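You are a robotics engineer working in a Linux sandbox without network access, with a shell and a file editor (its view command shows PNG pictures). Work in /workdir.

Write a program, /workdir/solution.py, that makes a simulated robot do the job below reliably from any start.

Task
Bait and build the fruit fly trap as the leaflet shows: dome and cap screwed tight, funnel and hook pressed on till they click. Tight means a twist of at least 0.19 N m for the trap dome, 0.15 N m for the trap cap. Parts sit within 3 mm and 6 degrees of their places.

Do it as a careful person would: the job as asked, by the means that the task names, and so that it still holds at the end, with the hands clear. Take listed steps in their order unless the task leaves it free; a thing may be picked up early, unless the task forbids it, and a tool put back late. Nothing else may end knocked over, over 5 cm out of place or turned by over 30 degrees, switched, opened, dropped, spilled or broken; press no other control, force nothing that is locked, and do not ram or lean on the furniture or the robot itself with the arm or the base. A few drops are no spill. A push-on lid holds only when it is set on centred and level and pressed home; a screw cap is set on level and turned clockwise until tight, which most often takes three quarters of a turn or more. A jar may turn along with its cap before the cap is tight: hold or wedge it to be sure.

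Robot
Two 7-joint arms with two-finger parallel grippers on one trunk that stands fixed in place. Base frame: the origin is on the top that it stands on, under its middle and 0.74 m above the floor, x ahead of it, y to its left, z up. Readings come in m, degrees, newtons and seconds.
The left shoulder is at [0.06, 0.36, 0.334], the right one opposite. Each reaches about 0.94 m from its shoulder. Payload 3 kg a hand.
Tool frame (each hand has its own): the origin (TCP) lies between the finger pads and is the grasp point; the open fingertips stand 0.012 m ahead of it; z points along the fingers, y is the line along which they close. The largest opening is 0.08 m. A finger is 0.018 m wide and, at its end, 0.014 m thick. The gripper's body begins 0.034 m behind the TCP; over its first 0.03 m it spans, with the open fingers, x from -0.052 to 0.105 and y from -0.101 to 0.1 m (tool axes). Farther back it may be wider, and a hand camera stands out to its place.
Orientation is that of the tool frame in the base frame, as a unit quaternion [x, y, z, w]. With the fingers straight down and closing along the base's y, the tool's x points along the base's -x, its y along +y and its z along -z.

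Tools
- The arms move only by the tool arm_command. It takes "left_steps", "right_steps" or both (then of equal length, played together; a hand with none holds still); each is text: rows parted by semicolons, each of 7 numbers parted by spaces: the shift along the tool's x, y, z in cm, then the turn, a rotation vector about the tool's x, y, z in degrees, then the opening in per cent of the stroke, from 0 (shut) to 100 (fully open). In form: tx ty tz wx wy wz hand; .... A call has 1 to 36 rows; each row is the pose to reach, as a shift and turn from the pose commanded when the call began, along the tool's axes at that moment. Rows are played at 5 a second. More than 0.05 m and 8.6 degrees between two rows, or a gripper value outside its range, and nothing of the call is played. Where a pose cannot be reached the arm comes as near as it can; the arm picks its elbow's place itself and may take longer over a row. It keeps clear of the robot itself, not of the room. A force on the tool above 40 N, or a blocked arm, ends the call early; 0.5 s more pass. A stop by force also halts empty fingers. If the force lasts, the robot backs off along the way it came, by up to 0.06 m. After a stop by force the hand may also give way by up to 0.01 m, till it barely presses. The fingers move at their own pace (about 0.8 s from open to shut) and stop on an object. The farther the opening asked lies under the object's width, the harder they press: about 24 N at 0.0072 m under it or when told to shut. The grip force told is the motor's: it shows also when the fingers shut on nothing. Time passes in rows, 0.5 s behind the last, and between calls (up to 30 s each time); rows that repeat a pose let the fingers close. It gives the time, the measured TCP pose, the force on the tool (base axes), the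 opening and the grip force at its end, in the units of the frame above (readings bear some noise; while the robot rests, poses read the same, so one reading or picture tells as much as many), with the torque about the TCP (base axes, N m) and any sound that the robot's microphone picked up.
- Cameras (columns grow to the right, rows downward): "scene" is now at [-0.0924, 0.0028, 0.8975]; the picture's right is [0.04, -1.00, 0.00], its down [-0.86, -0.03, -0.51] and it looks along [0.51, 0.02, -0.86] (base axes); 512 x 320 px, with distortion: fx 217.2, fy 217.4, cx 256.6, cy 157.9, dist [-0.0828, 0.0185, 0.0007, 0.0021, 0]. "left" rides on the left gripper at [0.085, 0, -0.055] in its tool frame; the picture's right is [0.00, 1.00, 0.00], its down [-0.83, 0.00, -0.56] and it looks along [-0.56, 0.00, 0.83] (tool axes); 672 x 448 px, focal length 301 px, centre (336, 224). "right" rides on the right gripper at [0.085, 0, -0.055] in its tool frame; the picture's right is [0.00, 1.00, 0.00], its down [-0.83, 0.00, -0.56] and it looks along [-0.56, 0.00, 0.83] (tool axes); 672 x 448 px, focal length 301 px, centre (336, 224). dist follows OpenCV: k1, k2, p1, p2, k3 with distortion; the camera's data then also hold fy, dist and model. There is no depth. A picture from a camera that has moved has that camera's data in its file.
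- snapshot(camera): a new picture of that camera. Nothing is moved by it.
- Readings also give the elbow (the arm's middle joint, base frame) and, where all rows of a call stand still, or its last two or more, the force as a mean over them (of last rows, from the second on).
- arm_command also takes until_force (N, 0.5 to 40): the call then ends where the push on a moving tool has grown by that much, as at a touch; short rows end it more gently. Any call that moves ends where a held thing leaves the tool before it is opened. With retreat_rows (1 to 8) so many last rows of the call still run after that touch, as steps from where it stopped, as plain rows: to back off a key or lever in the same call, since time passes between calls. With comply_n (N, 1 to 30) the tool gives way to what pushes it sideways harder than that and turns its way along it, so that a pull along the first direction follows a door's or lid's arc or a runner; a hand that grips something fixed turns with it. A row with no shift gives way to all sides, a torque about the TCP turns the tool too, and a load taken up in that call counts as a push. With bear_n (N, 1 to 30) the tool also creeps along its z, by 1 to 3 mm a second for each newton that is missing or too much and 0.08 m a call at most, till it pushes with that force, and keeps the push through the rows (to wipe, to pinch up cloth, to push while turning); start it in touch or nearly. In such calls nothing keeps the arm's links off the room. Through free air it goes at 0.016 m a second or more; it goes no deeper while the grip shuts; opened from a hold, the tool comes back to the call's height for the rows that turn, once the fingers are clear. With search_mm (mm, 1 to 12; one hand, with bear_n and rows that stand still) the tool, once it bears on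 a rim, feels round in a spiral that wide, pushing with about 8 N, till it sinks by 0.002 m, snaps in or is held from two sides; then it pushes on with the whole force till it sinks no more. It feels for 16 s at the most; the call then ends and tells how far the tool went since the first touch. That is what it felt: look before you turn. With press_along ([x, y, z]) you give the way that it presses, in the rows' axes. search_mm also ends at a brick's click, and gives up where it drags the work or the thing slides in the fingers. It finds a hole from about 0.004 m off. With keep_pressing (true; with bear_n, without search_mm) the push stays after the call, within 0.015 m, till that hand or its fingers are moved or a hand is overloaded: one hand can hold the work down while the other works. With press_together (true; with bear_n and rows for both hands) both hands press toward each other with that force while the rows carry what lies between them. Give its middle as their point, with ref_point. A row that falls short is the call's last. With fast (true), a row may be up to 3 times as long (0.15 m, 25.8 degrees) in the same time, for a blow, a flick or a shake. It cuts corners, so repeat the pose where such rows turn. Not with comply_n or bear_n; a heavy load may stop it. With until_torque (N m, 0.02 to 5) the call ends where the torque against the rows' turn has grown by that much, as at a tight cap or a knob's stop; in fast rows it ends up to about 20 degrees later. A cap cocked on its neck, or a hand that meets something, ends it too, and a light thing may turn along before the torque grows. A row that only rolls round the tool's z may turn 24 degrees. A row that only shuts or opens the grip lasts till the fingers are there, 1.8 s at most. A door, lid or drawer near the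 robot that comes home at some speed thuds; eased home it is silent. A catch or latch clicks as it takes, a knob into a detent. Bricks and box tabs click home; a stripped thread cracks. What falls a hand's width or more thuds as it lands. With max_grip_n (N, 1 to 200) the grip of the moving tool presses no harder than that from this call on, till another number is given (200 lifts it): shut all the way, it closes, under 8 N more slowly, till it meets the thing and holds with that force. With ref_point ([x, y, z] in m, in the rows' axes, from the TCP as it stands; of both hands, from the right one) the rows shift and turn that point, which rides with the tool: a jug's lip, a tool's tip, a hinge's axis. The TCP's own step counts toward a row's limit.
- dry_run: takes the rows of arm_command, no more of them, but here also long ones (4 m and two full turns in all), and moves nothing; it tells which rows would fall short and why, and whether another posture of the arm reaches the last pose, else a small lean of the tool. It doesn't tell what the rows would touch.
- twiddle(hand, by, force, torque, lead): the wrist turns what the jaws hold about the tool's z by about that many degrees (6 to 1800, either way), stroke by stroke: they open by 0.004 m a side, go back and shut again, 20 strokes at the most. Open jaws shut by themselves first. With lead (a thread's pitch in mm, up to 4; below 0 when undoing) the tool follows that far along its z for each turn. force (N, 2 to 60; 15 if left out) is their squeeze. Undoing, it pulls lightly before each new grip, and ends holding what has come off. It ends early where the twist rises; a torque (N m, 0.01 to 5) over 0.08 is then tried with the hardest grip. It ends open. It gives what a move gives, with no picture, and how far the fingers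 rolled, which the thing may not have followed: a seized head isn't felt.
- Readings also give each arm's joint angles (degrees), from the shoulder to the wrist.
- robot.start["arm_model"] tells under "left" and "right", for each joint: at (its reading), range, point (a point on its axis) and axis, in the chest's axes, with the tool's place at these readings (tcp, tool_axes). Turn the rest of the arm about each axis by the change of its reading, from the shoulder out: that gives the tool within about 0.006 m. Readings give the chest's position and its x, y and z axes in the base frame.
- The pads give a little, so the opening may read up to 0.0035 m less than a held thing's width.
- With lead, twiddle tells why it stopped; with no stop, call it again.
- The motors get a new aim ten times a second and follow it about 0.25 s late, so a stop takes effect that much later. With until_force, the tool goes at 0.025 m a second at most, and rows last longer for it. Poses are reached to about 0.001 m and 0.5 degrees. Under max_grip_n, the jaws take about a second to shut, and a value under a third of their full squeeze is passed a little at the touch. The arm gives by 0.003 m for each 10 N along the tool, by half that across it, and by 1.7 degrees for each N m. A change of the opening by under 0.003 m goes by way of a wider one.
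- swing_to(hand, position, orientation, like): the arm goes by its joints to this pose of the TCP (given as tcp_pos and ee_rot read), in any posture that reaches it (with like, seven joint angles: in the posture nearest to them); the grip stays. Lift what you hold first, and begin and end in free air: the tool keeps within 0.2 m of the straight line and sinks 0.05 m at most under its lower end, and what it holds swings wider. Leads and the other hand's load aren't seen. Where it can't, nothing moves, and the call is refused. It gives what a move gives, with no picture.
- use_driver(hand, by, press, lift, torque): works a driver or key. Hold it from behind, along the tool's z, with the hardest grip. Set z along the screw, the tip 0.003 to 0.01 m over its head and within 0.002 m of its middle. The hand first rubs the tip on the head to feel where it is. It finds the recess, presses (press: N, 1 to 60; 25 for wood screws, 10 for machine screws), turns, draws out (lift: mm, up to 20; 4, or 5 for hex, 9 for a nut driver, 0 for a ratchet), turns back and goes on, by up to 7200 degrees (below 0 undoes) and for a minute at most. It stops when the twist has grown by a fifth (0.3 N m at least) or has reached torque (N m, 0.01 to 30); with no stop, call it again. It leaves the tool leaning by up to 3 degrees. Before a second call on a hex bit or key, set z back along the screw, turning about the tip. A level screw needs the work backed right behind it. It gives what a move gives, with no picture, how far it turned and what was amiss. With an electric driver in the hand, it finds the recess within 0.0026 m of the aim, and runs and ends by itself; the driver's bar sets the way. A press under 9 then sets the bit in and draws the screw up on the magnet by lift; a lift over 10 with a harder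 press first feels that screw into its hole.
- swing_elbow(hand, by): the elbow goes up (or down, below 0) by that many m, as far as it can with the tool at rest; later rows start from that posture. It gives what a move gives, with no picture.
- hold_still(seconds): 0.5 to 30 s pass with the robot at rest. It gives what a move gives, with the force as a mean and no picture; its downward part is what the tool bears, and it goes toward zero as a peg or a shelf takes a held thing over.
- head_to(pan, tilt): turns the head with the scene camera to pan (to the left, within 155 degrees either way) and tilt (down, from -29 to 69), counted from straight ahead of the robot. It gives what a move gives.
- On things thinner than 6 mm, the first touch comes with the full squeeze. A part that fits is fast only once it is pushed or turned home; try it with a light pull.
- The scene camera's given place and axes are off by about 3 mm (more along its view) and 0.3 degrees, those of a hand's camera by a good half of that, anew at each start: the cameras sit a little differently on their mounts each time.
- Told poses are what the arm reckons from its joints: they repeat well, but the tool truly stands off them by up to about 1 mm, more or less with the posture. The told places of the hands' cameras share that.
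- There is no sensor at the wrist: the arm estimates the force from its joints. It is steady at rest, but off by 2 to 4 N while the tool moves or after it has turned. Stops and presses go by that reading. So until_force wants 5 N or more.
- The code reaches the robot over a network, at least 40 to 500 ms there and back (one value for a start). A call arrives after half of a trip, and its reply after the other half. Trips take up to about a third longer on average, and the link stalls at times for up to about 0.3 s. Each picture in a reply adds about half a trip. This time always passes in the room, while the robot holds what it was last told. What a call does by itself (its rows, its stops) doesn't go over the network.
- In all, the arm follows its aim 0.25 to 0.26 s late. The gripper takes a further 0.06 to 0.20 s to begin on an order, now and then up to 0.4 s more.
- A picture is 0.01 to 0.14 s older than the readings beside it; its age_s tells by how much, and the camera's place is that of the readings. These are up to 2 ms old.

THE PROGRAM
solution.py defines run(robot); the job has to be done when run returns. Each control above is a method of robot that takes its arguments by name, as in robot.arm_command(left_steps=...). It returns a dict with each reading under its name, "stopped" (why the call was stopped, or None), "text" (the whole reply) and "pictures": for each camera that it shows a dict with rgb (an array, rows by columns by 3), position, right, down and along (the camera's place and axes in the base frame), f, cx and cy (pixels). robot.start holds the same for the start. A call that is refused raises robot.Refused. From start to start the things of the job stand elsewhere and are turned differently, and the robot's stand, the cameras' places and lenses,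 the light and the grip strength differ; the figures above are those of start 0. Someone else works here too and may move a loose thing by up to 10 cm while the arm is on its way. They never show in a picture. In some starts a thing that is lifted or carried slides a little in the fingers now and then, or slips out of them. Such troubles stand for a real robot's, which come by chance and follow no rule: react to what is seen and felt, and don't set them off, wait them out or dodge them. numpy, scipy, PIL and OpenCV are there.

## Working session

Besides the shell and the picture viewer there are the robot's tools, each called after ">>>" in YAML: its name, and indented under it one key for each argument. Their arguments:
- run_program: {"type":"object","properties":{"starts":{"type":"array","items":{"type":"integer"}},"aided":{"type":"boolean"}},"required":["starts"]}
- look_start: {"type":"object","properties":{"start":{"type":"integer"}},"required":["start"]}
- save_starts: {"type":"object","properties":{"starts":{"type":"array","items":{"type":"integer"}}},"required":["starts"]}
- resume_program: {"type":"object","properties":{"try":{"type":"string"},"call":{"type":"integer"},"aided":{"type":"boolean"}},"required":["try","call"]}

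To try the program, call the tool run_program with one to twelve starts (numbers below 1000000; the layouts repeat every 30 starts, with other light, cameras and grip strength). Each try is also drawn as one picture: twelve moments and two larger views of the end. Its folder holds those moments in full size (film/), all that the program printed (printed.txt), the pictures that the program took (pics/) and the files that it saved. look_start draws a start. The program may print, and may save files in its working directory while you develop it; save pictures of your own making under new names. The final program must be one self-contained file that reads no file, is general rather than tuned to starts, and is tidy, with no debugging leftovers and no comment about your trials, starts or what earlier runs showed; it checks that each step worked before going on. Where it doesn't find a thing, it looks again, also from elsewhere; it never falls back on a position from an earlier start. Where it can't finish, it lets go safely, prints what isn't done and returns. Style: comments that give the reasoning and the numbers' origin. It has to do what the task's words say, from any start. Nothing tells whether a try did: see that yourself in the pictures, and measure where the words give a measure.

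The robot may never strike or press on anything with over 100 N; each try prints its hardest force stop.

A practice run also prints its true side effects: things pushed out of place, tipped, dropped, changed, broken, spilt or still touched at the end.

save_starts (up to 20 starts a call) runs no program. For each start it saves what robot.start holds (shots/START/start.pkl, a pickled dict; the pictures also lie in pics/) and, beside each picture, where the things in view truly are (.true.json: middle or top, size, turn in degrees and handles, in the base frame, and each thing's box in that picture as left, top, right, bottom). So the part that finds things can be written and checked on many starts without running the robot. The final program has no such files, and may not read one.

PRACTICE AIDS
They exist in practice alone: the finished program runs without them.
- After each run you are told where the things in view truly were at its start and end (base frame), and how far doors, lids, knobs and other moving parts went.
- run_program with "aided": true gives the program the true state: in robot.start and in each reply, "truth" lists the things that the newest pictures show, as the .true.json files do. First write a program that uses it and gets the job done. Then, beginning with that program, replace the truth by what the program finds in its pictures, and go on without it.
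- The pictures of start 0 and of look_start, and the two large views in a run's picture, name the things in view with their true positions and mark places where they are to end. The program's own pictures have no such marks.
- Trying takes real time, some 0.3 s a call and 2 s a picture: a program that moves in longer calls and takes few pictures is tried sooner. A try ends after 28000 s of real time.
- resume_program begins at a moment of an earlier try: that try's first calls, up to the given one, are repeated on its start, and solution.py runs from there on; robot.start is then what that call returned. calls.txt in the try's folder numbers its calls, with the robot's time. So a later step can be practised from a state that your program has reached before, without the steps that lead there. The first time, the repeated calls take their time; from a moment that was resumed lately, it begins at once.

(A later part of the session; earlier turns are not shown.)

```bash
cd /workdir && wc -l src/*.py dev/*.py && cat src/10_head.py src/20_shapes.py
```

```text
   97 src/10_head.py
  128 src/20_shapes.py
  300 src/30_vision.py
  123 src/40_hand.py
   86 src/50_bench.py
  370 src/60_job.py
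   88 dev/a1.py
   59 dev/base.py
    8 dev/callat.py
   44 dev/debug.py
   14 dev/ds.py
   11 dev/e1.py
   11 dev/e10.py
   22 dev/e2.py
   22 dev/e3.py
   22 dev/e4.py
   28 dev/e5.py
    7 dev/e6.py
   28 dev/e7.py
   19 dev/e8.py
   18 dev/e9.py
   14 dev/ev.py
   45 dev/lib.py
   14 dev/mont.py
   43 dev/prof.py
    5 dev/see.py
   28 dev/tune.py
   17 dev/v1.py
   19 dev/v2.py
    8 dev/v3.py
   18 dev/v4.py
   18 dev/v5.py
   15 dev/v6.py
   26 dev/v7.py
   13 dev/v8.py
   18 dev/v9.py
 1806 total
"""Bait and build the fruit fly trap."""
from dataclasses import dataclass

import cv2
import numpy as np
from scipy.ndimage import distance_transform_edt, median_filter
from scipy.optimize import least_squares
from scipy.spatial import ConvexHull
from scipy.spatial.distance import cdist
from scipy.spatial.transform import Rotation

MM = 0.001
X, Y, Z = np.eye(3)
BOARD = 8 * MM          # the board's top over the table


# ---------------------------------------------------------------- geometry

def unit(v):
    return v / np.maximum(np.linalg.norm(v, axis=-1, keepdims=True), 1e-12)


def flat(v):
    """The level part of a vector."""
    return np.asarray(v) * (1, 1, 0)


def length(v):
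    return float(np.linalg.norm(v))


def heading(v):
    return float(np.degrees(np.arctan2(v[1], v[0])))


def wrap(degrees):
    return (degrees + 180) % 360 - 180


def turn(axis, degrees):
    return Rotation.from_rotvec(np.asarray(axis) * degrees, degrees=True).as_matrix()


def turn_vector(R):
    return Rotation.from_matrix(R).as_rotvec(degrees=True)


def angle(a, b):
    return float(np.degrees(np.arctan2(length(np.cross(a, b)), np.dot(a, b))))


def turn_onto(a, b):
    """The smallest turn that lays direction a on direction b."""
    return turn(unit(np.cross(a, b)), angle(a, b))


def lattice(step, *spans):
    """All shifts on a grid, for spans given as (direction, reach either way)."""
    shifts = np.zeros((1, 3))
    for direction, reach in spans:
        n = int(np.ceil(reach / step))
        line = np.outer(np.arange(-n, n + 1) * step, direction)
        shifts = (shifts[:, None] + line).reshape(-1, 3)
    return shifts


class Pose:
    """A frame: origin p and axes R (as columns)."""

    def __init__(self, p=(0, 0, 0), R=np.eye(3)):
        self.p, self.R = np.array(p, float), np.array(R, float)

    def __matmul__(self, other):
        return Pose(self(other.p), self.R @ other.R)

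    def __call__(self, points):
        return np.asarray(points) @ self.R.T + self.p

    def __add__(self, shift):
        return Pose(self.p + shift, self.R)

    def local(self, points):
        return (np.asarray(points) - self.p) @ self.R

    def inverse(self):
        return Pose(-self.p @ self.R, self.R.T)

    def turned(self, R, pivot):
        return Pose(pivot + R @ (self.p - pivot), R @ self.R)

    @property
    def axis(self):
        return self.R[:, 2]

    @property
    def tilt(self):
        return angle(self.axis, Z)


# ------------------------------------------------------------------ shapes

class Shape:
    """A turned part: its half section as (radius, height over its foot) in mm.

    The hook also has a wire, given by its middle line in the part's x-z plane.
    """
    CELL, MARGIN = 0.25 * MM, 40 * MM
    WIRE = 2.5 * MM     # the wire's radius

    def __init__(self, name, colour, section, wire=(), reversible=False):
        self.name, self.colour = name, colour
        self.section = np.array(section, float) * MM
        self.wire = np.array([(x, 0, z) for x, z in wire], float).reshape(-1, 3) * MM
        self.radius = max([self.section[:, 0].max(), *(np.abs(self.wire[:, 0]) + self.WIRE)])
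        self.height = max([self.section[:, 1].max(), *(self.wire[:, 2] + self.WIRE)])
        self.middle = Z * self.height / 2
        self.reversible = reversible        # alike at both ends
        # The distance from its surface, on a grid over radius and height; below zero inside.
        cells = np.round((self.section + (0, self.MARGIN)) / self.CELL).astype(np.int32)
        solid = np.zeros(cells.max(0)[::-1] + round(self.MARGIN / self.CELL), np.uint8)
        cv2.fillPoly(solid, [cells], 1)
        self.field = (distance_transform_edt(1 - solid) - distance_transform_edt(solid)) * self.CELL
        self.corners = np.vstack([ring(r, z, 24) for r, z in self.section]
                                 + [self.wire + s * self.WIRE * d for s in (-1, 1) for d in (X, Y, Z)])

    def rests(self):
        """The ways it can lie on a level surface, other than on its foot."""
        if len(self.wire):      # on its body and either side of its bow
            return [turn(Y, 95) @ turn(Z, roll) for roll in (-90, 90)]
        tilts = {180}
        hull = self.section[ConvexHull(self.section).vertices]
        for (r0, z0), (r1, z1) in zip(hull, np.roll(hull, -1, 0)):
            if z1 - z0 > 11 * MM:
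                tilts.add(round(90 - np.degrees(np.arctan2(r1 - r0, z1 - z0))))
        return [turn(Y, tilt) for tilt in sorted(tilts) if tilt < 180 or not self.reversible]

    def resting(self, R, spot, level=BOARD):
        """Its pose when turned by R with its middle over the spot, touching the surface."""
        pose = Pose(flat(spot - R @ self.middle), R)
        return pose + Z * (level - pose(self.corners)[:, 2].min())

    def depth(self, points):
        """How far points (in the part's frame) lie inside its turned body; below zero outside."""
        rows, cols = self.field.shape
        col = np.minimum(np.hypot(points[..., 0], points[..., 1]) / self.CELL + 0.5, cols - 1)
        row = np.clip((points[..., 2] + self.MARGIN) / self.CELL + 0.5, 0, rows - 1)
        return -self.field[row.astype(int), col.astype(int)]

    def distance(self, points):
        """From the nearest of these points to the part, up to MARGIN."""
        nearest = -self.depth(points).max()
        if len(self.wire):
            nearest = min(nearest, cdist(points, self.wire[::3]).min() - self.WIRE)
        return nearest

    def hides(self, points, eye):
        """Which points this part hides from the eye (all in the part's frame)."""
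        if self.colour == "clear":
            return np.zeros(len(points), bool)
        rays = unit(eye - points)
        size = np.hypot(self.radius, self.height / 2)
        entry = np.maximum(((self.middle - points) * rays).sum(1) - size, 0)
        steps = entry[:, None] + np.arange(0, 2 * size, 1.2 * MM)
        # Half a millimetre of grace, so that an edge does not hide itself.
        return (self.depth(points[:, None] + steps[..., None] * rays[:, None]) > 0.6 * MM).any(1)

    def edges(self, eye, spacing):
        """Points and tangents of the creases and outlines that the eye sees."""
        points, tangents = [], []
        away, bearing = np.hypot(*eye[:2]) + 1e-9, np.arctan2(eye[1], eye[0])
        for (r0, z0), (r1, z1) in zip(self.section, np.roll(self.section, -1, 0)):
            if r0 > 0:
                circle = ring(r0, z0, int(np.clip(2 * np.pi * r0 / spacing, 10, 90)))
                points.append(circle)
                tangents.append(np.cross(Z, circle))
            if abs(z1 - z0) > MM and min(r0, r1) > 0:
                # A cone's outline runs where its surface is edge-on to the eye.
                cosine = (r0 + (r1 - r0) * (eye[2] - z0) / (z1 - z0)) / away
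                count = int(np.ceil(abs(z1 - z0) / spacing))
                share = (np.arange(count)[:, None] + 0.5) / count
                for side in (-1, 1) if abs(cosine) < 1 else ():
                    a = bearing + side * np.arccos(cosine)
                    out = np.array([np.cos(a), np.sin(a), 0])
                    line = (r1 - r0) * out + (z1 - z0) * Z
                    points.append(r0 * out + z0 * Z + share * line)
                    tangents.append(np.tile(line, (count, 1)))
        if len(self.wire):
            along = np.gradient(self.wire, axis=0)
            across = unit(np.cross(along, eye - self.wire)) * self.WIRE
            points += [self.wire + across, self.wire - across]
            tangents += [along, along]
        points, tangents = np.vstack(points), unit(np.vstack(tangents))
        seen = ~self.hides(points, eye)
        return points[seen], tangents[seen]


def ring(radius, height, count):
    a = np.arange(count) * 2 * np.pi / count
    return np.stack([radius * np.cos(a), radius * np.sin(a), np.full(count, height)], 1)


def hook_wire():
    """Up from the body, slantwise out to the bow, and round the bow to its open end."""
    a = np.radians(np.arange(230, -41, -6))
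    bow = np.stack([16 * np.cos(a), 63 + 16 * np.sin(a)], 1)
    return np.vstack([np.linspace((0, 32), (0, 42), 6), np.linspace((0, 42), bow[0], 8)[1:-1], bow])


# The sections are measured from close pictures of the parts.
BOWL = Shape("bowl", "yellow", [
    (13.7, 0), (54.5, 0), (54.5, 42), (52, 42), (52, 50), (49.4, 50), (49.4, 40), (51.7, 40), (51.7, 4),
    (20.3, 4), (20.3, 18), (16.9, 18), (16.9, 28), (13.7, 28)])
FUNNEL = Shape("funnel", "black", [(17.5, 0), (20.2, 0), (20.2, 13.4), (10.8, 36), (7.7, 36), (17.5, 12)])
TABLET = Shape("tablet", "speckled", [(0, 0), (8.1, 0), (9, 1), (9, 17), (8.1, 18), (0, 18)], reversible=True)
DOME = Shape("dome", "clear", [
    (52.5, 1), (55.8, 0), (55.9, 8.7), (52, 8.8), (50.9, 43.9), (18.9, 64), (18.9, 87.8), (16, 87.8), (15.4, 64)])
BASKET = Shape("basket", "green", [
    (0, 0), (13.3, 0), (14.4, 1.5), (14.4, 38), (18.3, 38), (18.3, 40), (14.6, 40), (14.6, 50), (12.3, 50),
    (11.3, 49), (11.3, 4), (0, 4)])
STICK = Shape("stick", "red", [(0, 0), (9.2, 0), (10.5, 1.5), (10.5, 43.5), (9, 45), (0, 45)], reversible=True)
CAP = Shape("cap", "green", [
    (19.5, 0), (22.3, 0), (22.4, 24.5), (20.7, 26), (7.8, 26), (7.8, 38), (5.1, 38), (3.7, 36.8), (3.7, 23),
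    (19.5, 23)])
HOOK = Shape("hook", "black", [(0, 0), (3.4, 0), (3.4, 10), (6.9, 10), (6.9, 29), (3, 32), (0, 32)], hook_wire())
WELL = Shape("well", "yellow", [(10.5, 0), (12.7, 0), (12.7, 6), (10.5, 6)])
```

```bash
cd /workdir && cat src/30_vision.py
```

```text
# ------------------------------------------------------------------ vision

# The hand camera's given place in the tool frame; its axes are right, down and along.
MOUNT = Pose((0.085, 0, -0.0546), np.transpose([(0, 1, 0), (-0.8267, 0, -0.5627), (-0.5627, 0, 0.8267)]))

# A finger's cross sections, as its own camera shows them: (z, inner y, outer y) in mm, with y
# counted outward from the pad's face. It is 18 to 21 mm wide.
FINGER = np.array([(12, 0, 14), (-4, 0, 16), (-5, 7, 18), (-20, 13, 26), (-40, 13, 27)]) * MM
FINGER_HALF_WIDTH = 10 * MM


def ramp(values, low, high):
    return np.clip((values - low) / (high - low), 0, 1)


def blur(image, sigma):
    return cv2.GaussianBlur(image, (0, 0), sigma)


def shade(image):
    """How far each pixel lies under the median of the 300 pixels round it."""
    return cv2.resize(median_filter(image[8::16, 8::16], 19), image.shape[::-1]) - image


def sample(image, pixels):
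    """Bilinear samples at pixel places (..., 2); a pixel's middle is at +0.5."""
    grid = (pixels - 0.5).astype(np.float32).reshape(-1, pixels.shape[-2], 2)
    values = np.concatenate([cv2.remap(image, grid[i:i + 30000], None, cv2.INTER_LINEAR,
                                       borderMode=cv2.BORDER_REPLICATE) for i in range(0, len(grid), 30000)])
    return values.reshape(pixels.shape[:-1] + image.shape[2:])


@dataclass
class Drawing:
    """The edges that a part would show in one picture."""
    points: np.ndarray      # in the base frame
    normals: np.ndarray     # in the picture; outward on the outline
    outline: np.ndarray     # which points border on the background
    share: float            # how much of the part is in view


class View:
    """One picture of a hand camera, with the place it was taken from."""

    def __init__(self, picture, tool, mount, gap):
        self.tool, self.camera = tool, tool @ mount
        self.focal, self.centre = picture["f"], np.array([picture["cx"], picture["cy"]])
        self.rgb = np.asarray(picture["rgb"], np.float32)
        self.size = self.rgb.shape[:2]
        # In logarithms an edge is as strong in shade as in light; the offset calms the grain of black.
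        self.log = np.log(self.rgb + 20)
        self.maps = {}
        mask = np.zeros(self.size, np.uint8)
        for side in (-1, 1):
            for pair in zip(FINGER, FINGER[1:]):
                corners = [(x, side * (gap / 2 + y), z) for z, *ys in pair for y in ys
                           for x in (-FINGER_HALF_WIDTH, FINGER_HALF_WIDTH)]
                self.fill(mask, tool(corners))
        mask[[0, -1]] = mask[:, [0, -1]] = 1
        self.free = 1 - cv2.dilate(mask, np.ones((7, 7), np.uint8)).astype(np.float32)

    def project(self, points):
        local = self.camera.local(points)
        return self.centre + self.focal * local[..., :2] / np.maximum(local[..., 2:], 0.01)

    def pixel(self, point):
        """How much one pixel spans at that point."""
        return max(self.camera.local(point)[2], 0.03) / self.focal

    def sees(self, points):
        return sample(self.free, self.project(np.atleast_2d(points))) > 0.5

    def fill(self, mask, points):
        corners = np.round((self.project(points) - 0.5) * 8).astype(np.int32)
        cv2.fillConvexPoly(mask, cv2.convexHull(corners), 1, shift=3)

    def silhouette(self, shape, pose):
        mask = np.zeros(self.size, np.uint8)
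        rings = pose(shape.corners[:24 * len(shape.section)]).reshape(-1, 24, 3)
        for pair in zip(rings, np.roll(rings, -1, 0)):
            self.fill(mask, np.vstack(pair))
        if len(shape.wire):
            line = np.round((self.project(pose(shape.wire)) - 0.5) * 8).astype(np.int32)
            width = max(1, int(2 * shape.WIRE / self.pixel(pose(shape.wire.mean(0)))))
            cv2.polylines(mask, [line], False, 1, width, shift=3)
        return mask

    def draw(self, shape, pose, others=()):
        """The part's edges, without those behind the fingers or the others (shape, pose)."""
        eye = self.camera.p
        points, tangents = shape.edges(pose.local(eye), 3 * self.pixel(pose(shape.middle)))
        points, tangents = pose(points), tangents @ pose.R.T
        seen = self.sees(points)
        share = seen.mean()
        for other, place in others:
            seen &= ~other.hides(place.local(points), place.local(eye))
        pixels = self.project(points)
        normals = unit(self.project(points + 1e-4 * tangents) - pixels)[:, ::-1] * (1, -1)
        mask = self.silhouette(shape, pose) * 255
        lean = (sample(mask, pixels - 1.5 * normals).astype(int) - sample(mask, pixels + 1.5 * normals)) / 255
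        normals[lean < 0] *= -1
        return Drawing(points[seen], normals[seen], np.abs(lean[seen]) > 0.6, share)

    def slopes(self, sigma):
        """Products of the colour slopes (xx, xy, yy), scaled so that a step reads as its height."""
        if sigma not in self.maps:
            smooth = blur(self.log, sigma) * 2.5 * np.hypot(sigma, 0.8)
            dx, dy = (cv2.Scharr(smooth.astype(np.float32), -1, *d, scale=1 / 32) for d in ((1, 0), (0, 1)))
            self.maps[sigma] = np.dstack([(dx * dx).mean(2), (dx * dy).mean(2), (dy * dy).mean(2)])
        return self.maps[sigma]

    def contrast(self, pixels, normals, sigma):
        """The step across edges with these normals; edges that run another way count for nothing."""
        xx, xy, yy = np.moveaxis(sample(self.slopes(sigma), pixels), -1, 0)
        nx, ny = np.moveaxis(normals.astype(np.float32), -1, 0)
        across = nx * nx * xx + 2 * nx * ny * xy + ny * ny * yy
        return np.sqrt(np.maximum(across - 2 * (xx + yy - across), 0))

    def tint(self, colour):
        """Two maps: how well a pixel suits that colour, and a value that falls by 1 at such a part's outline."""
        if colour not in self.maps:
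            r, g, b = np.moveaxis(np.log(blur(self.rgb, 0.8) + 8), -1, 0)
            light = np.max([r, g, b], 0)
            grey = ramp(np.abs(g - r), 0.35, 0.2) * ramp(g - b, 0.9, 0.6)
            if colour == "yellow":      # log(G/B): the bowl 0.9 and more, the board 0.1
                maps = ramp(g - b, 0.5, 0.9), (g - b) / 0.5
            elif colour == "red":       # log(R/G): the stick about 1, the board 0.1
                maps = ramp(r - g, 0.3, 0.55) * ramp(g - b, 0.8, 0.5), (r - g) / 0.4
            elif colour == "green":     # log(G/R): 0.2 in glare up to 0.9, the board -0.1
                maps = ramp(g - r, 0.05, 0.15), (g - r) / 0.2
            elif colour == "black":     # darker or, where it shines, at least greyer than its surroundings
                vivid = light + 1.5 * blur(light - np.min([r, g, b], 0), 0.8)
                maps = ramp(shade(vivid), 0.1, 0.3) * grey, -vivid / 0.25
            elif colour == "clear":     # a milky haze over what lies behind
                maps = ramp(np.abs(g - r), 0.4, 0.2) * ramp(g - b, 1.2, 0.8), np.min([r, g, b], 0) / 0.15
            else:                       # speckled: tan, with slopes that run every way
                xx, xy, yy = np.moveaxis(blur(self.slopes(0.6), 1.5), -1, 0)
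                grain = np.sqrt(np.maximum((xx + yy) / 2 - np.hypot((xx - yy) / 2, xy), 0))
                warm = blur(r - b, 1.5)
                tan = ramp(warm, 0.03, 0.12) * ramp(warm, 0.8, 0.6) * ramp(blur(g - r, 1.5), 0.08, 0)
                maps = ramp(grain, 0.03, 0.08) * tan * ramp(blur(shade(light), 2.5), 0.45, 0.2), grain / 0.03
            self.maps[colour] = np.dstack(maps).astype(np.float32)
        return self.maps[colour]

    def rate(self, shape, pose, shifts=np.zeros((1, 3)), step=0, others=()):
        """From 0 to 1, how well the picture shows the part at each shift (a step apart) of that pose."""
        drawing = self.draw(shape, pose, others)
        if drawing.outline.sum() < 6:
            return np.zeros(len(shifts))
        coarse = step / self.pixel(pose.p)
        sigma = 0.6 if coarse < 1.5 else 1.2 if coarse < 3 else 2.4
        some = slice(None, None, 1 + len(drawing.points) // 200)
        normals, outline = drawing.normals[some], drawing.outline[some]
        pixels = self.project(drawing.points[some] + shifts[:, None])
        edges = edginess(self.contrast(pixels, normals, sigma))
        across = (1.5 + sigma / 2) * normals * outline[:, None]
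        inside, outside = (sample(self.tint(shape.colour), pixels + side * across) for side in (-1, 1))
        edges = np.where(outline, edges * ramp(inside[..., 1] - outside[..., 1], -0.7, 0.7).clip(0.4), edges)
        weights = np.where(outline, 2, 1) * sample(self.free, pixels) + 1e-6
        in_view = ramp(drawing.share * (weights > 0.5).mean(1), 0.15, 0.4)
        # A third of a glossy part may mirror the window and lose its colour.
        return np.average(edges, 1, weights) * ramp(np.average(inside[..., 0], 1, weights), 0.1, 0.65) * in_view

    def pull(self, drawing, reach):
        """For each drawn point: how far along its normal the nearest real edge is, and how sure."""
        offsets = np.arange(-2.5 * reach - 1, 2.5 * reach + 1.01, 0.25)
        normals = drawing.normals[:, None]
        steps = self.contrast(self.project(drawing.points)[:, None] + offsets[:, None] * normals, normals, 0.6)
        steps = cv2.GaussianBlur(steps, (9, 1), 1.5)
        crest = (steps >= np.roll(steps, 1, 1)) & (steps > np.roll(steps, -1, 1))
        crest[:, [0, -1]] = False
        votes = crest * edginess(steps) * np.exp(-0.5 * (offsets / reach) ** 2)
        return offsets[votes.argmax(1)], votes.max(1)

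    def leverage(self, drawing, motions):
        """Pixels by which each drawn point moves along its normal for one unit of each motion."""
        pixels = self.project(drawing.points)
        return np.stack([((self.project(m(0.1)(drawing.points)) - pixels) * drawing.normals).sum(1) / 0.1
                         for m in motions], 1)


def edginess(contrast):
    """0 to 1; the board's own mottle makes steps of up to about 0.05, a part's edge 0.15 and more."""
    return contrast ** 2 / (contrast ** 2 + 0.1 ** 2)


def slide(direction):
    """A way that a pose may change, counted in mm."""
    return lambda amount: Pose(direction * amount * MM)


def swivel(axis, pivot):
    """A way that a pose may change, counted in degrees."""
    return lambda amount: Pose().turned(turn(axis, amount), pivot)


def moved(pose, motions, amounts):
    for motion, amount in zip(motions, amounts):
        pose = motion(amount) @ pose
    return pose


def solve(leverage, offsets, weights, damping=0.3):
    weighted = leverage.T * weights
    return np.linalg.solve(weighted @ leverage + damping * np.eye(len(weighted)), weighted @ offsets)


LEVEL = (slide(X), slide(Y))


def refine(views, shape, pose, motions=LEVEL, others=()):
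    """Draw the part's edges onto the pictures' own, by the motions allowed."""
    for reach in (1.5, 1.5, 1, 1, 0.8, 0.8):
        drawn = [(view, view.draw(shape, pose, others)) for view in views]
        rows = [(view.leverage(d, motions), *view.pull(d, reach)) for view, d in drawn if len(d.points)]
        if not rows:
            break
        pose = moved(pose, motions, solve(*map(np.concatenate, zip(*rows))))
    return pose


def rating_of(match):
    return match[0]


def rate(views, shape, pose, shifts=np.zeros((1, 3)), step=0, others=()):
    return np.mean([view.rate(shape, pose, shifts, step, others) for view in views], 0)


def best_of(views, shape, poses, shifts, step, others=()):
    """The best rated among all these poses with all these shifts: (rating, pose)."""
    best = 0, poses[0]
    for pose in poses:
        ratings = rate(views, shape, pose, shifts, step, others)
        if ratings.max() > best[0]:
            best = ratings.max(), pose + shifts[ratings.argmax()]
    return best


def home_in(views, shape, pose, directions, reach, motions, others=()):
    """Ever finer grids along the directions, down to under a pixel, and then the fit of the edges."""
    pixel = views[0].pixel(pose(shape.middle))
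    while True:
        step = max(reach / 4, 0.8 * pixel)
        pose = best_of(views, shape, [pose], lattice(step, *((d, reach) for d in directions)), step, others)[1]
        reach = 1.2 * step
        if step < pixel:
            break
    pose = refine(views, shape, pose, motions, others)
    return rate(views, shape, pose, others=others)[0], pose


def scan(view, shape, spots, turns=(np.eye(3),), level=BOARD, others=()):
    """Look for the part on a level surface, within 20 mm of any of the spots: (rating, pose)."""
    sharp = view.slopes(1.2)[..., ::2].sum(2) > 0.1 ** 2
    suits = cv2.dilate(view.tint(shape.colour)[..., 0] * sharp * view.free, np.ones((5, 5))) 
    found = []
    for spot in spots:
        middle = flat(spot) + Z * level + shape.resting(turns[0], spot, 0)(shape.middle) * Z
        near = view.project(middle + lattice(4 * MM, (X, 20 * MM), (Y, 20 * MM)))
        if (sample(suits, near) > 0.6).sum() < 4:
            continue
        step = max(2 * MM, 2.2 * view.pixel(middle))
        poses = [shape.resting(R, spot, level) for R in turns]
        found.append(best_of([view], shape, poses, lattice(step, (X, 20 * MM), (Y, 20 * MM)), step, others))
    found = [home_in([view], shape, pose, (X, Y), 3 * MM, (*LEVEL, swivel(Z, pose(shape.middle))), others)
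             for _, pose in sorted(found, key=rating_of)[-4:]]
    return max(found, key=rating_of, default=(0, None))


def calibrate(views, shape, poses, others=()):
    """Where the camera truly sits on its hand, and where the part stands.

    The views go round the part, so an error of the mount turns with the hand and the part's place
    does not. Each view keeps the edges of its own fit; the mount is then moved till all agree.
    """
    seen = []
    for view, pose in zip(views, poses):
        drawing = view.draw(shape, pose, others)
        offsets, weights = view.pull(drawing, 1)
        edge = view.project(drawing.points) + offsets[:, None] * drawing.normals
        seen.append((view, pose.local(drawing.points), drawing.normals, edge, np.sqrt(weights)))
    start = np.mean([pose.p for pose in poses], 0) * (1, 1, 0) + BOARD * Z

    def settle(v):
        return MOUNT @ Pose(v[:3] * MM, turn(v[3:6], 1)), Pose(start + (v[6] * X + v[7] * Y) * MM)

    def misfit(v):
        mount, place = settle(v)
        parts = [v[:3] / 1.5, v[3:6] / 0.1]     # the mount is known to about 2 mm and 0.2 degrees
        for view, points, normals, edge, weights in seen:
            view.camera = view.tool @ mount
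            parts.append(weights * ((view.project(place(points)) - edge) * normals).sum(1) / 3)
        return np.concatenate(parts)

    best = least_squares(misfit, np.zeros(8)).x
    misfit(best)
    return settle(best)
```

```bash
cd /workdir && cat src/40_hand.py src/50_bench.py
```

```text
# ------------------------------------------------------------------ motion

STROKE = 80 * MM        # the fingers' largest opening
PAD = 4 * MM            # the pads' middle lies this far ahead of the TCP


class Mishap(Exception):
    """A step did not go as it should; the text says what was seen or felt."""


def attitude(yaw, pitch=0):
    """Fingers down with the camera looking toward heading yaw; pitch raises the camera's side."""
    return turn(Z, yaw) @ turn(Y, pitch) @ np.diag([-1.0, 1, -1])


class Hand:
    """One arm with its gripper and camera, moved by poses in the base frame."""

    def __init__(self, robot, side):
        self.robot, self.side, self.reply = robot, side, robot.start
        self.sign = 1 if side == "left" else -1
        self.shoulder = np.array([0.06, 0.36 * self.sign, 0.334])
        self.aim = self.pose        # rows count from the commanded pose, so that is kept here
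        self.opening = min(self.gap, STROKE)
        self.mount, self.calibrated = MOUNT, False
        self.load = self.hold = None    # the part in the fingers, and its pose in the tool frame

    def read(self, name):
        return self.reply[f"{self.side}_{name}"]

    @property
    def pose(self):
        return Pose(self.read("tcp_pos"), Rotation.from_quat(self.read("ee_rot")).as_matrix())

    @property
    def gap(self):
        return self.read("finger_gap")

    def easy_yaw(self, place):
        """The yaw at which the last joint is in the middle of its range of 164 degrees either way."""
        return heading(place - self.shoulder) - 45 * self.sign

    def twist(self, pose):
        return wrap(heading(pose.R[:, 1]) - 90 - self.easy_yaw(pose(-0.2 * Z)))

    def strain(self, wrist):
        """Zero where the arm works well. It folds up at 0.3 m from its shoulder, and is straight at 0.8."""
        span = length(flat(wrist - self.shoulder))
        return 5 * max(0.34 - span, 0) + max(span - 0.62, 0)

    def path(self, start, goal, pace=0.04, swing=8):
        """Poses at most pace m and swing degrees apart, turning the way round that the wrist can."""
        ends = []
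        for pose in (start, goal):
            yaw = self.easy_yaw(pose(-0.2 * Z)) + self.twist(pose)
            ends.append([*pose.p, yaw, *turn_vector(attitude(yaw).T @ pose.R)])
        change = np.subtract(*ends)
        count = int(max(length(change[:3]) / pace, (abs(change[3]) + length(change[4:])) / swing)) + 1
        return [Pose(v[:3], attitude(v[3]) @ turn(v[4:], 1)) for v in np.linspace(*ends, count + 1)[1:]]

    def rows(self, poses):
        steps = [self.aim.inverse() @ pose for pose in poses]
        rows = [[*step.p * 100, *turn_vector(step.R), 100 * self.opening / STROKE] for step in steps]
        return {f"{self.side}_steps": "; ".join(" ".join(f"{v:.4f}" for v in row) for row in rows)}

    def play(self, poses, **options):
        """Go through the poses. True if a touch that the options ask for ended it."""
        for first in range(0, len(poses), 20):      # 20 rows turn by less than half a turn
            batch = poses[first:first + 20]
            self.reply = self.robot.arm_command(**self.rows(batch), **options)
            stopped, short = self.reply["stopped"], "out of reach" in self.reply["text"]
            self.aim = self.pose if stopped or short or "bear_n" in options else batch[-1]
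            if stopped and "asked" in stopped:
                return True
            if stopped:
                raise Mishap(f"the {self.side} arm stopped: {stopped}")
            if short and length(self.pose.p - batch[-1].p) > 5 * MM:
                raise Mishap(f"the {self.side} arm fell short of its pose")
        return False

    def move(self, goal, pace=0.04):
        """The last pose is given twice, so that the arm has settled when it is read."""
        self.play(self.path(self.aim, goal, pace) + [goal])

    def move_exactly(self, goal, pace=0.02):
        """The arm settles a little off its aim; half of that error is fed back, as all of it would hunt."""
        for _ in range(4):
            self.move(goal, pace)
            off, askew = self.pose.p - goal.p, turn_vector(self.pose.R @ goal.R.T)
            if length(flat(off)) < 0.3 * MM and abs(off[2]) < 0.6 * MM and length(askew) < 0.4:
                break
            self.aim = Pose(goal.p + off / 2, turn(askew, 0.5) @ goal.R)

    def feel(self, shift, force=7):
        """Go slowly by the shift, or till it pushes. The force reading is off by up to 4 N on the way."""
        return self.play(self.path(self.aim, self.aim + shift, 2.5 * MM), until_force=force)

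    def open(self, width):
        self.opening, self.load = min(width, STROKE), None
        self.play([self.aim])

    def close(self, squeeze):
        self.opening = 0
        self.play([self.aim], max_grip_n=squeeze)

    def torque(self):
        """The mean torque about the upright, at rest."""
        self.reply = self.robot.hold_still(seconds=1)
        return self.read("torque")[2]

    def heard(self, sound):
        return any("heard" in line and sound in line for line in self.reply["text"].splitlines())

    def look(self):
        picture = self.robot.snapshot(camera=self.side)["pictures"][self.side]
        return View(picture, self.pose, self.mount, self.gap)

    def vantage(self, point, distance, yaw, pitch=0):
        """The tool's pose from which its camera looks straight at the point."""
        R = attitude(yaw, pitch)
        return Pose(point - R @ MOUNT(distance * Z), R)


# --------------------------------------------------- what stands in the way

def box(xs, ys, zs, spacing):
    """Points on the faces of a box given by its spans in mm."""
    axes = [np.linspace(a, b, int(abs(b - a) / spacing) + 2) for a, b in (xs, ys, zs)]
    grid = np.stack(np.meshgrid(*axes, indexing="ij"), -1)
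    faces = np.ones(grid.shape[:3], bool)
    faces[1:-1, 1:-1, 1:-1] = False
    return grid[faces] * MM


# The hand without its fingers, in the tool frame, as the other hand's camera shows it.
HAND_BODY = np.vstack([
    box((-20, 20), (-102, 102), (-34, -140), 9),    # the gripper
    box((-52, -20), (-17, 17), (-44, -80), 9),      # the block on its back
    box((20, 112), (-22, 22), (-66, -95), 12),      # the camera and its strut
    box((76, 98), (-22, 22), (-47, -66), 9),
    box((-46, 46), (-46, 46), (-105, -150), 20),    # the wrist
    box((-60, 60), (-60, 60), (-150, -290), 30)])


def hand_points(opening):
    rows = np.linspace(12 * MM, -34 * MM, 17)
    inner, outer = (np.interp(-rows, -FINGER[:, 0], FINGER[:, k]) for k in (1, 2))
    fingers = [(x * 9.5 * MM, side * (opening / 2 + y), z)
               for z, a, b in zip(rows, inner, outer) for y in np.linspace(a, b, 4)
               for x in (-1, -0.5, 0, 0.5, 1) for side in (-1, 1)]
    return np.vstack([fingers, HAND_BODY])


# The blocks that keep the bowl from turning, taken as a whole ring, and the rings that the slim parts stand in.
FIXTURE = Shape("fixture", "grey", [(56, 0), (76, 0), (76, 13), (56, 13)])
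HOLDERS = {shape: Shape("holder", "grey", [(inner, 0), (outer, 0), (outer, top), (inner, top)])
           for shape, inner, outer, top in ((BASKET, 15.5, 19.5, 8), (STICK, 11.5, 15.5, 8), (HOOK, 5, 8, 12))}


class Bench:
    """Where things were last seen, and how much room that leaves for a hand."""
    HALF_SIZE = 0.18, 0.45      # of the board, which has the bowl's fixture in its middle

    def __init__(self, bowl):
        self.frame = Pose(flat(bowl.p))     # the board's; x points away from the bowl's well
        self.things = {BOWL: bowl, FIXTURE: bowl}

    def others(self, *shapes):
        return [(shape, pose) for shape, pose in self.things.items() if shape not in shapes]

    def spots(self, step, margin):
        return self.frame(lattice(step, (X, self.HALF_SIZE[0] + margin), (Y, self.HALF_SIZE[1] + margin)))

    def level(self, spot):
        """The height of the board or, beside it, of the table."""
        return BOARD if np.all(np.abs(self.frame.local(spot)[:2]) < self.HALF_SIZE) else 0

    def room(self, points, *ignored):
        """The least distance from these points to anything that stands on or around the board.

        What lies beyond the board is kept clear of unseen: at its ends things up to 0.16 m high, and
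        behind it the leaflet's stand, which is 0.27 m high and leans back by one in three.
        """
        x, y, z = self.frame.local(points).T
        behind = np.maximum(self.HALF_SIZE[0] + 0.015 + z / 3 - x, z - 0.28)
        beside = np.maximum(self.HALF_SIZE[1] + 0.02 + z / 2 - np.abs(y), z - 0.16)
        room = min(behind.min(), beside.min(), Shape.MARGIN)
        for shape, pose in self.others(*ignored):
            near = np.abs(points - pose(shape.middle)).max(1) < np.hypot(shape.radius, shape.height / 2) + room
            if near.any():
                room = min(room, shape.distance(pose.local(points[near])))
        return room

    def travel(self, hand, goal):
        """Up, across and down, no higher than it takes to pass 12 mm clear of everything."""
        points = hand_points(hand.gap)
        if hand.load:
            points = np.vstack([points, hand.hold(hand.load.corners)])
        start = hand.aim
        for height in np.arange(0, 0.3, 0.01) + max(start.p[2], goal.p[2]):
            up, over = (pose + Z * (height - pose.p[2]) for pose in (start, goal))
            swept = (pose(points) for pose in hand.path(up, over, 0.015))
            if height > 0.33 or all(min(self.room(s), s[:, 2].min() - BOARD) > 12 * MM for s in swept):
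                break
        pace = 0.02 if hand.load else 0.045     # 0.1 m/s with a part, so that it is not jolted
        legs = ((start, up), (up, over), (over, goal))
        hand.play([pose for leg in legs for pose in hand.path(*leg, pace)] + [goal])
```

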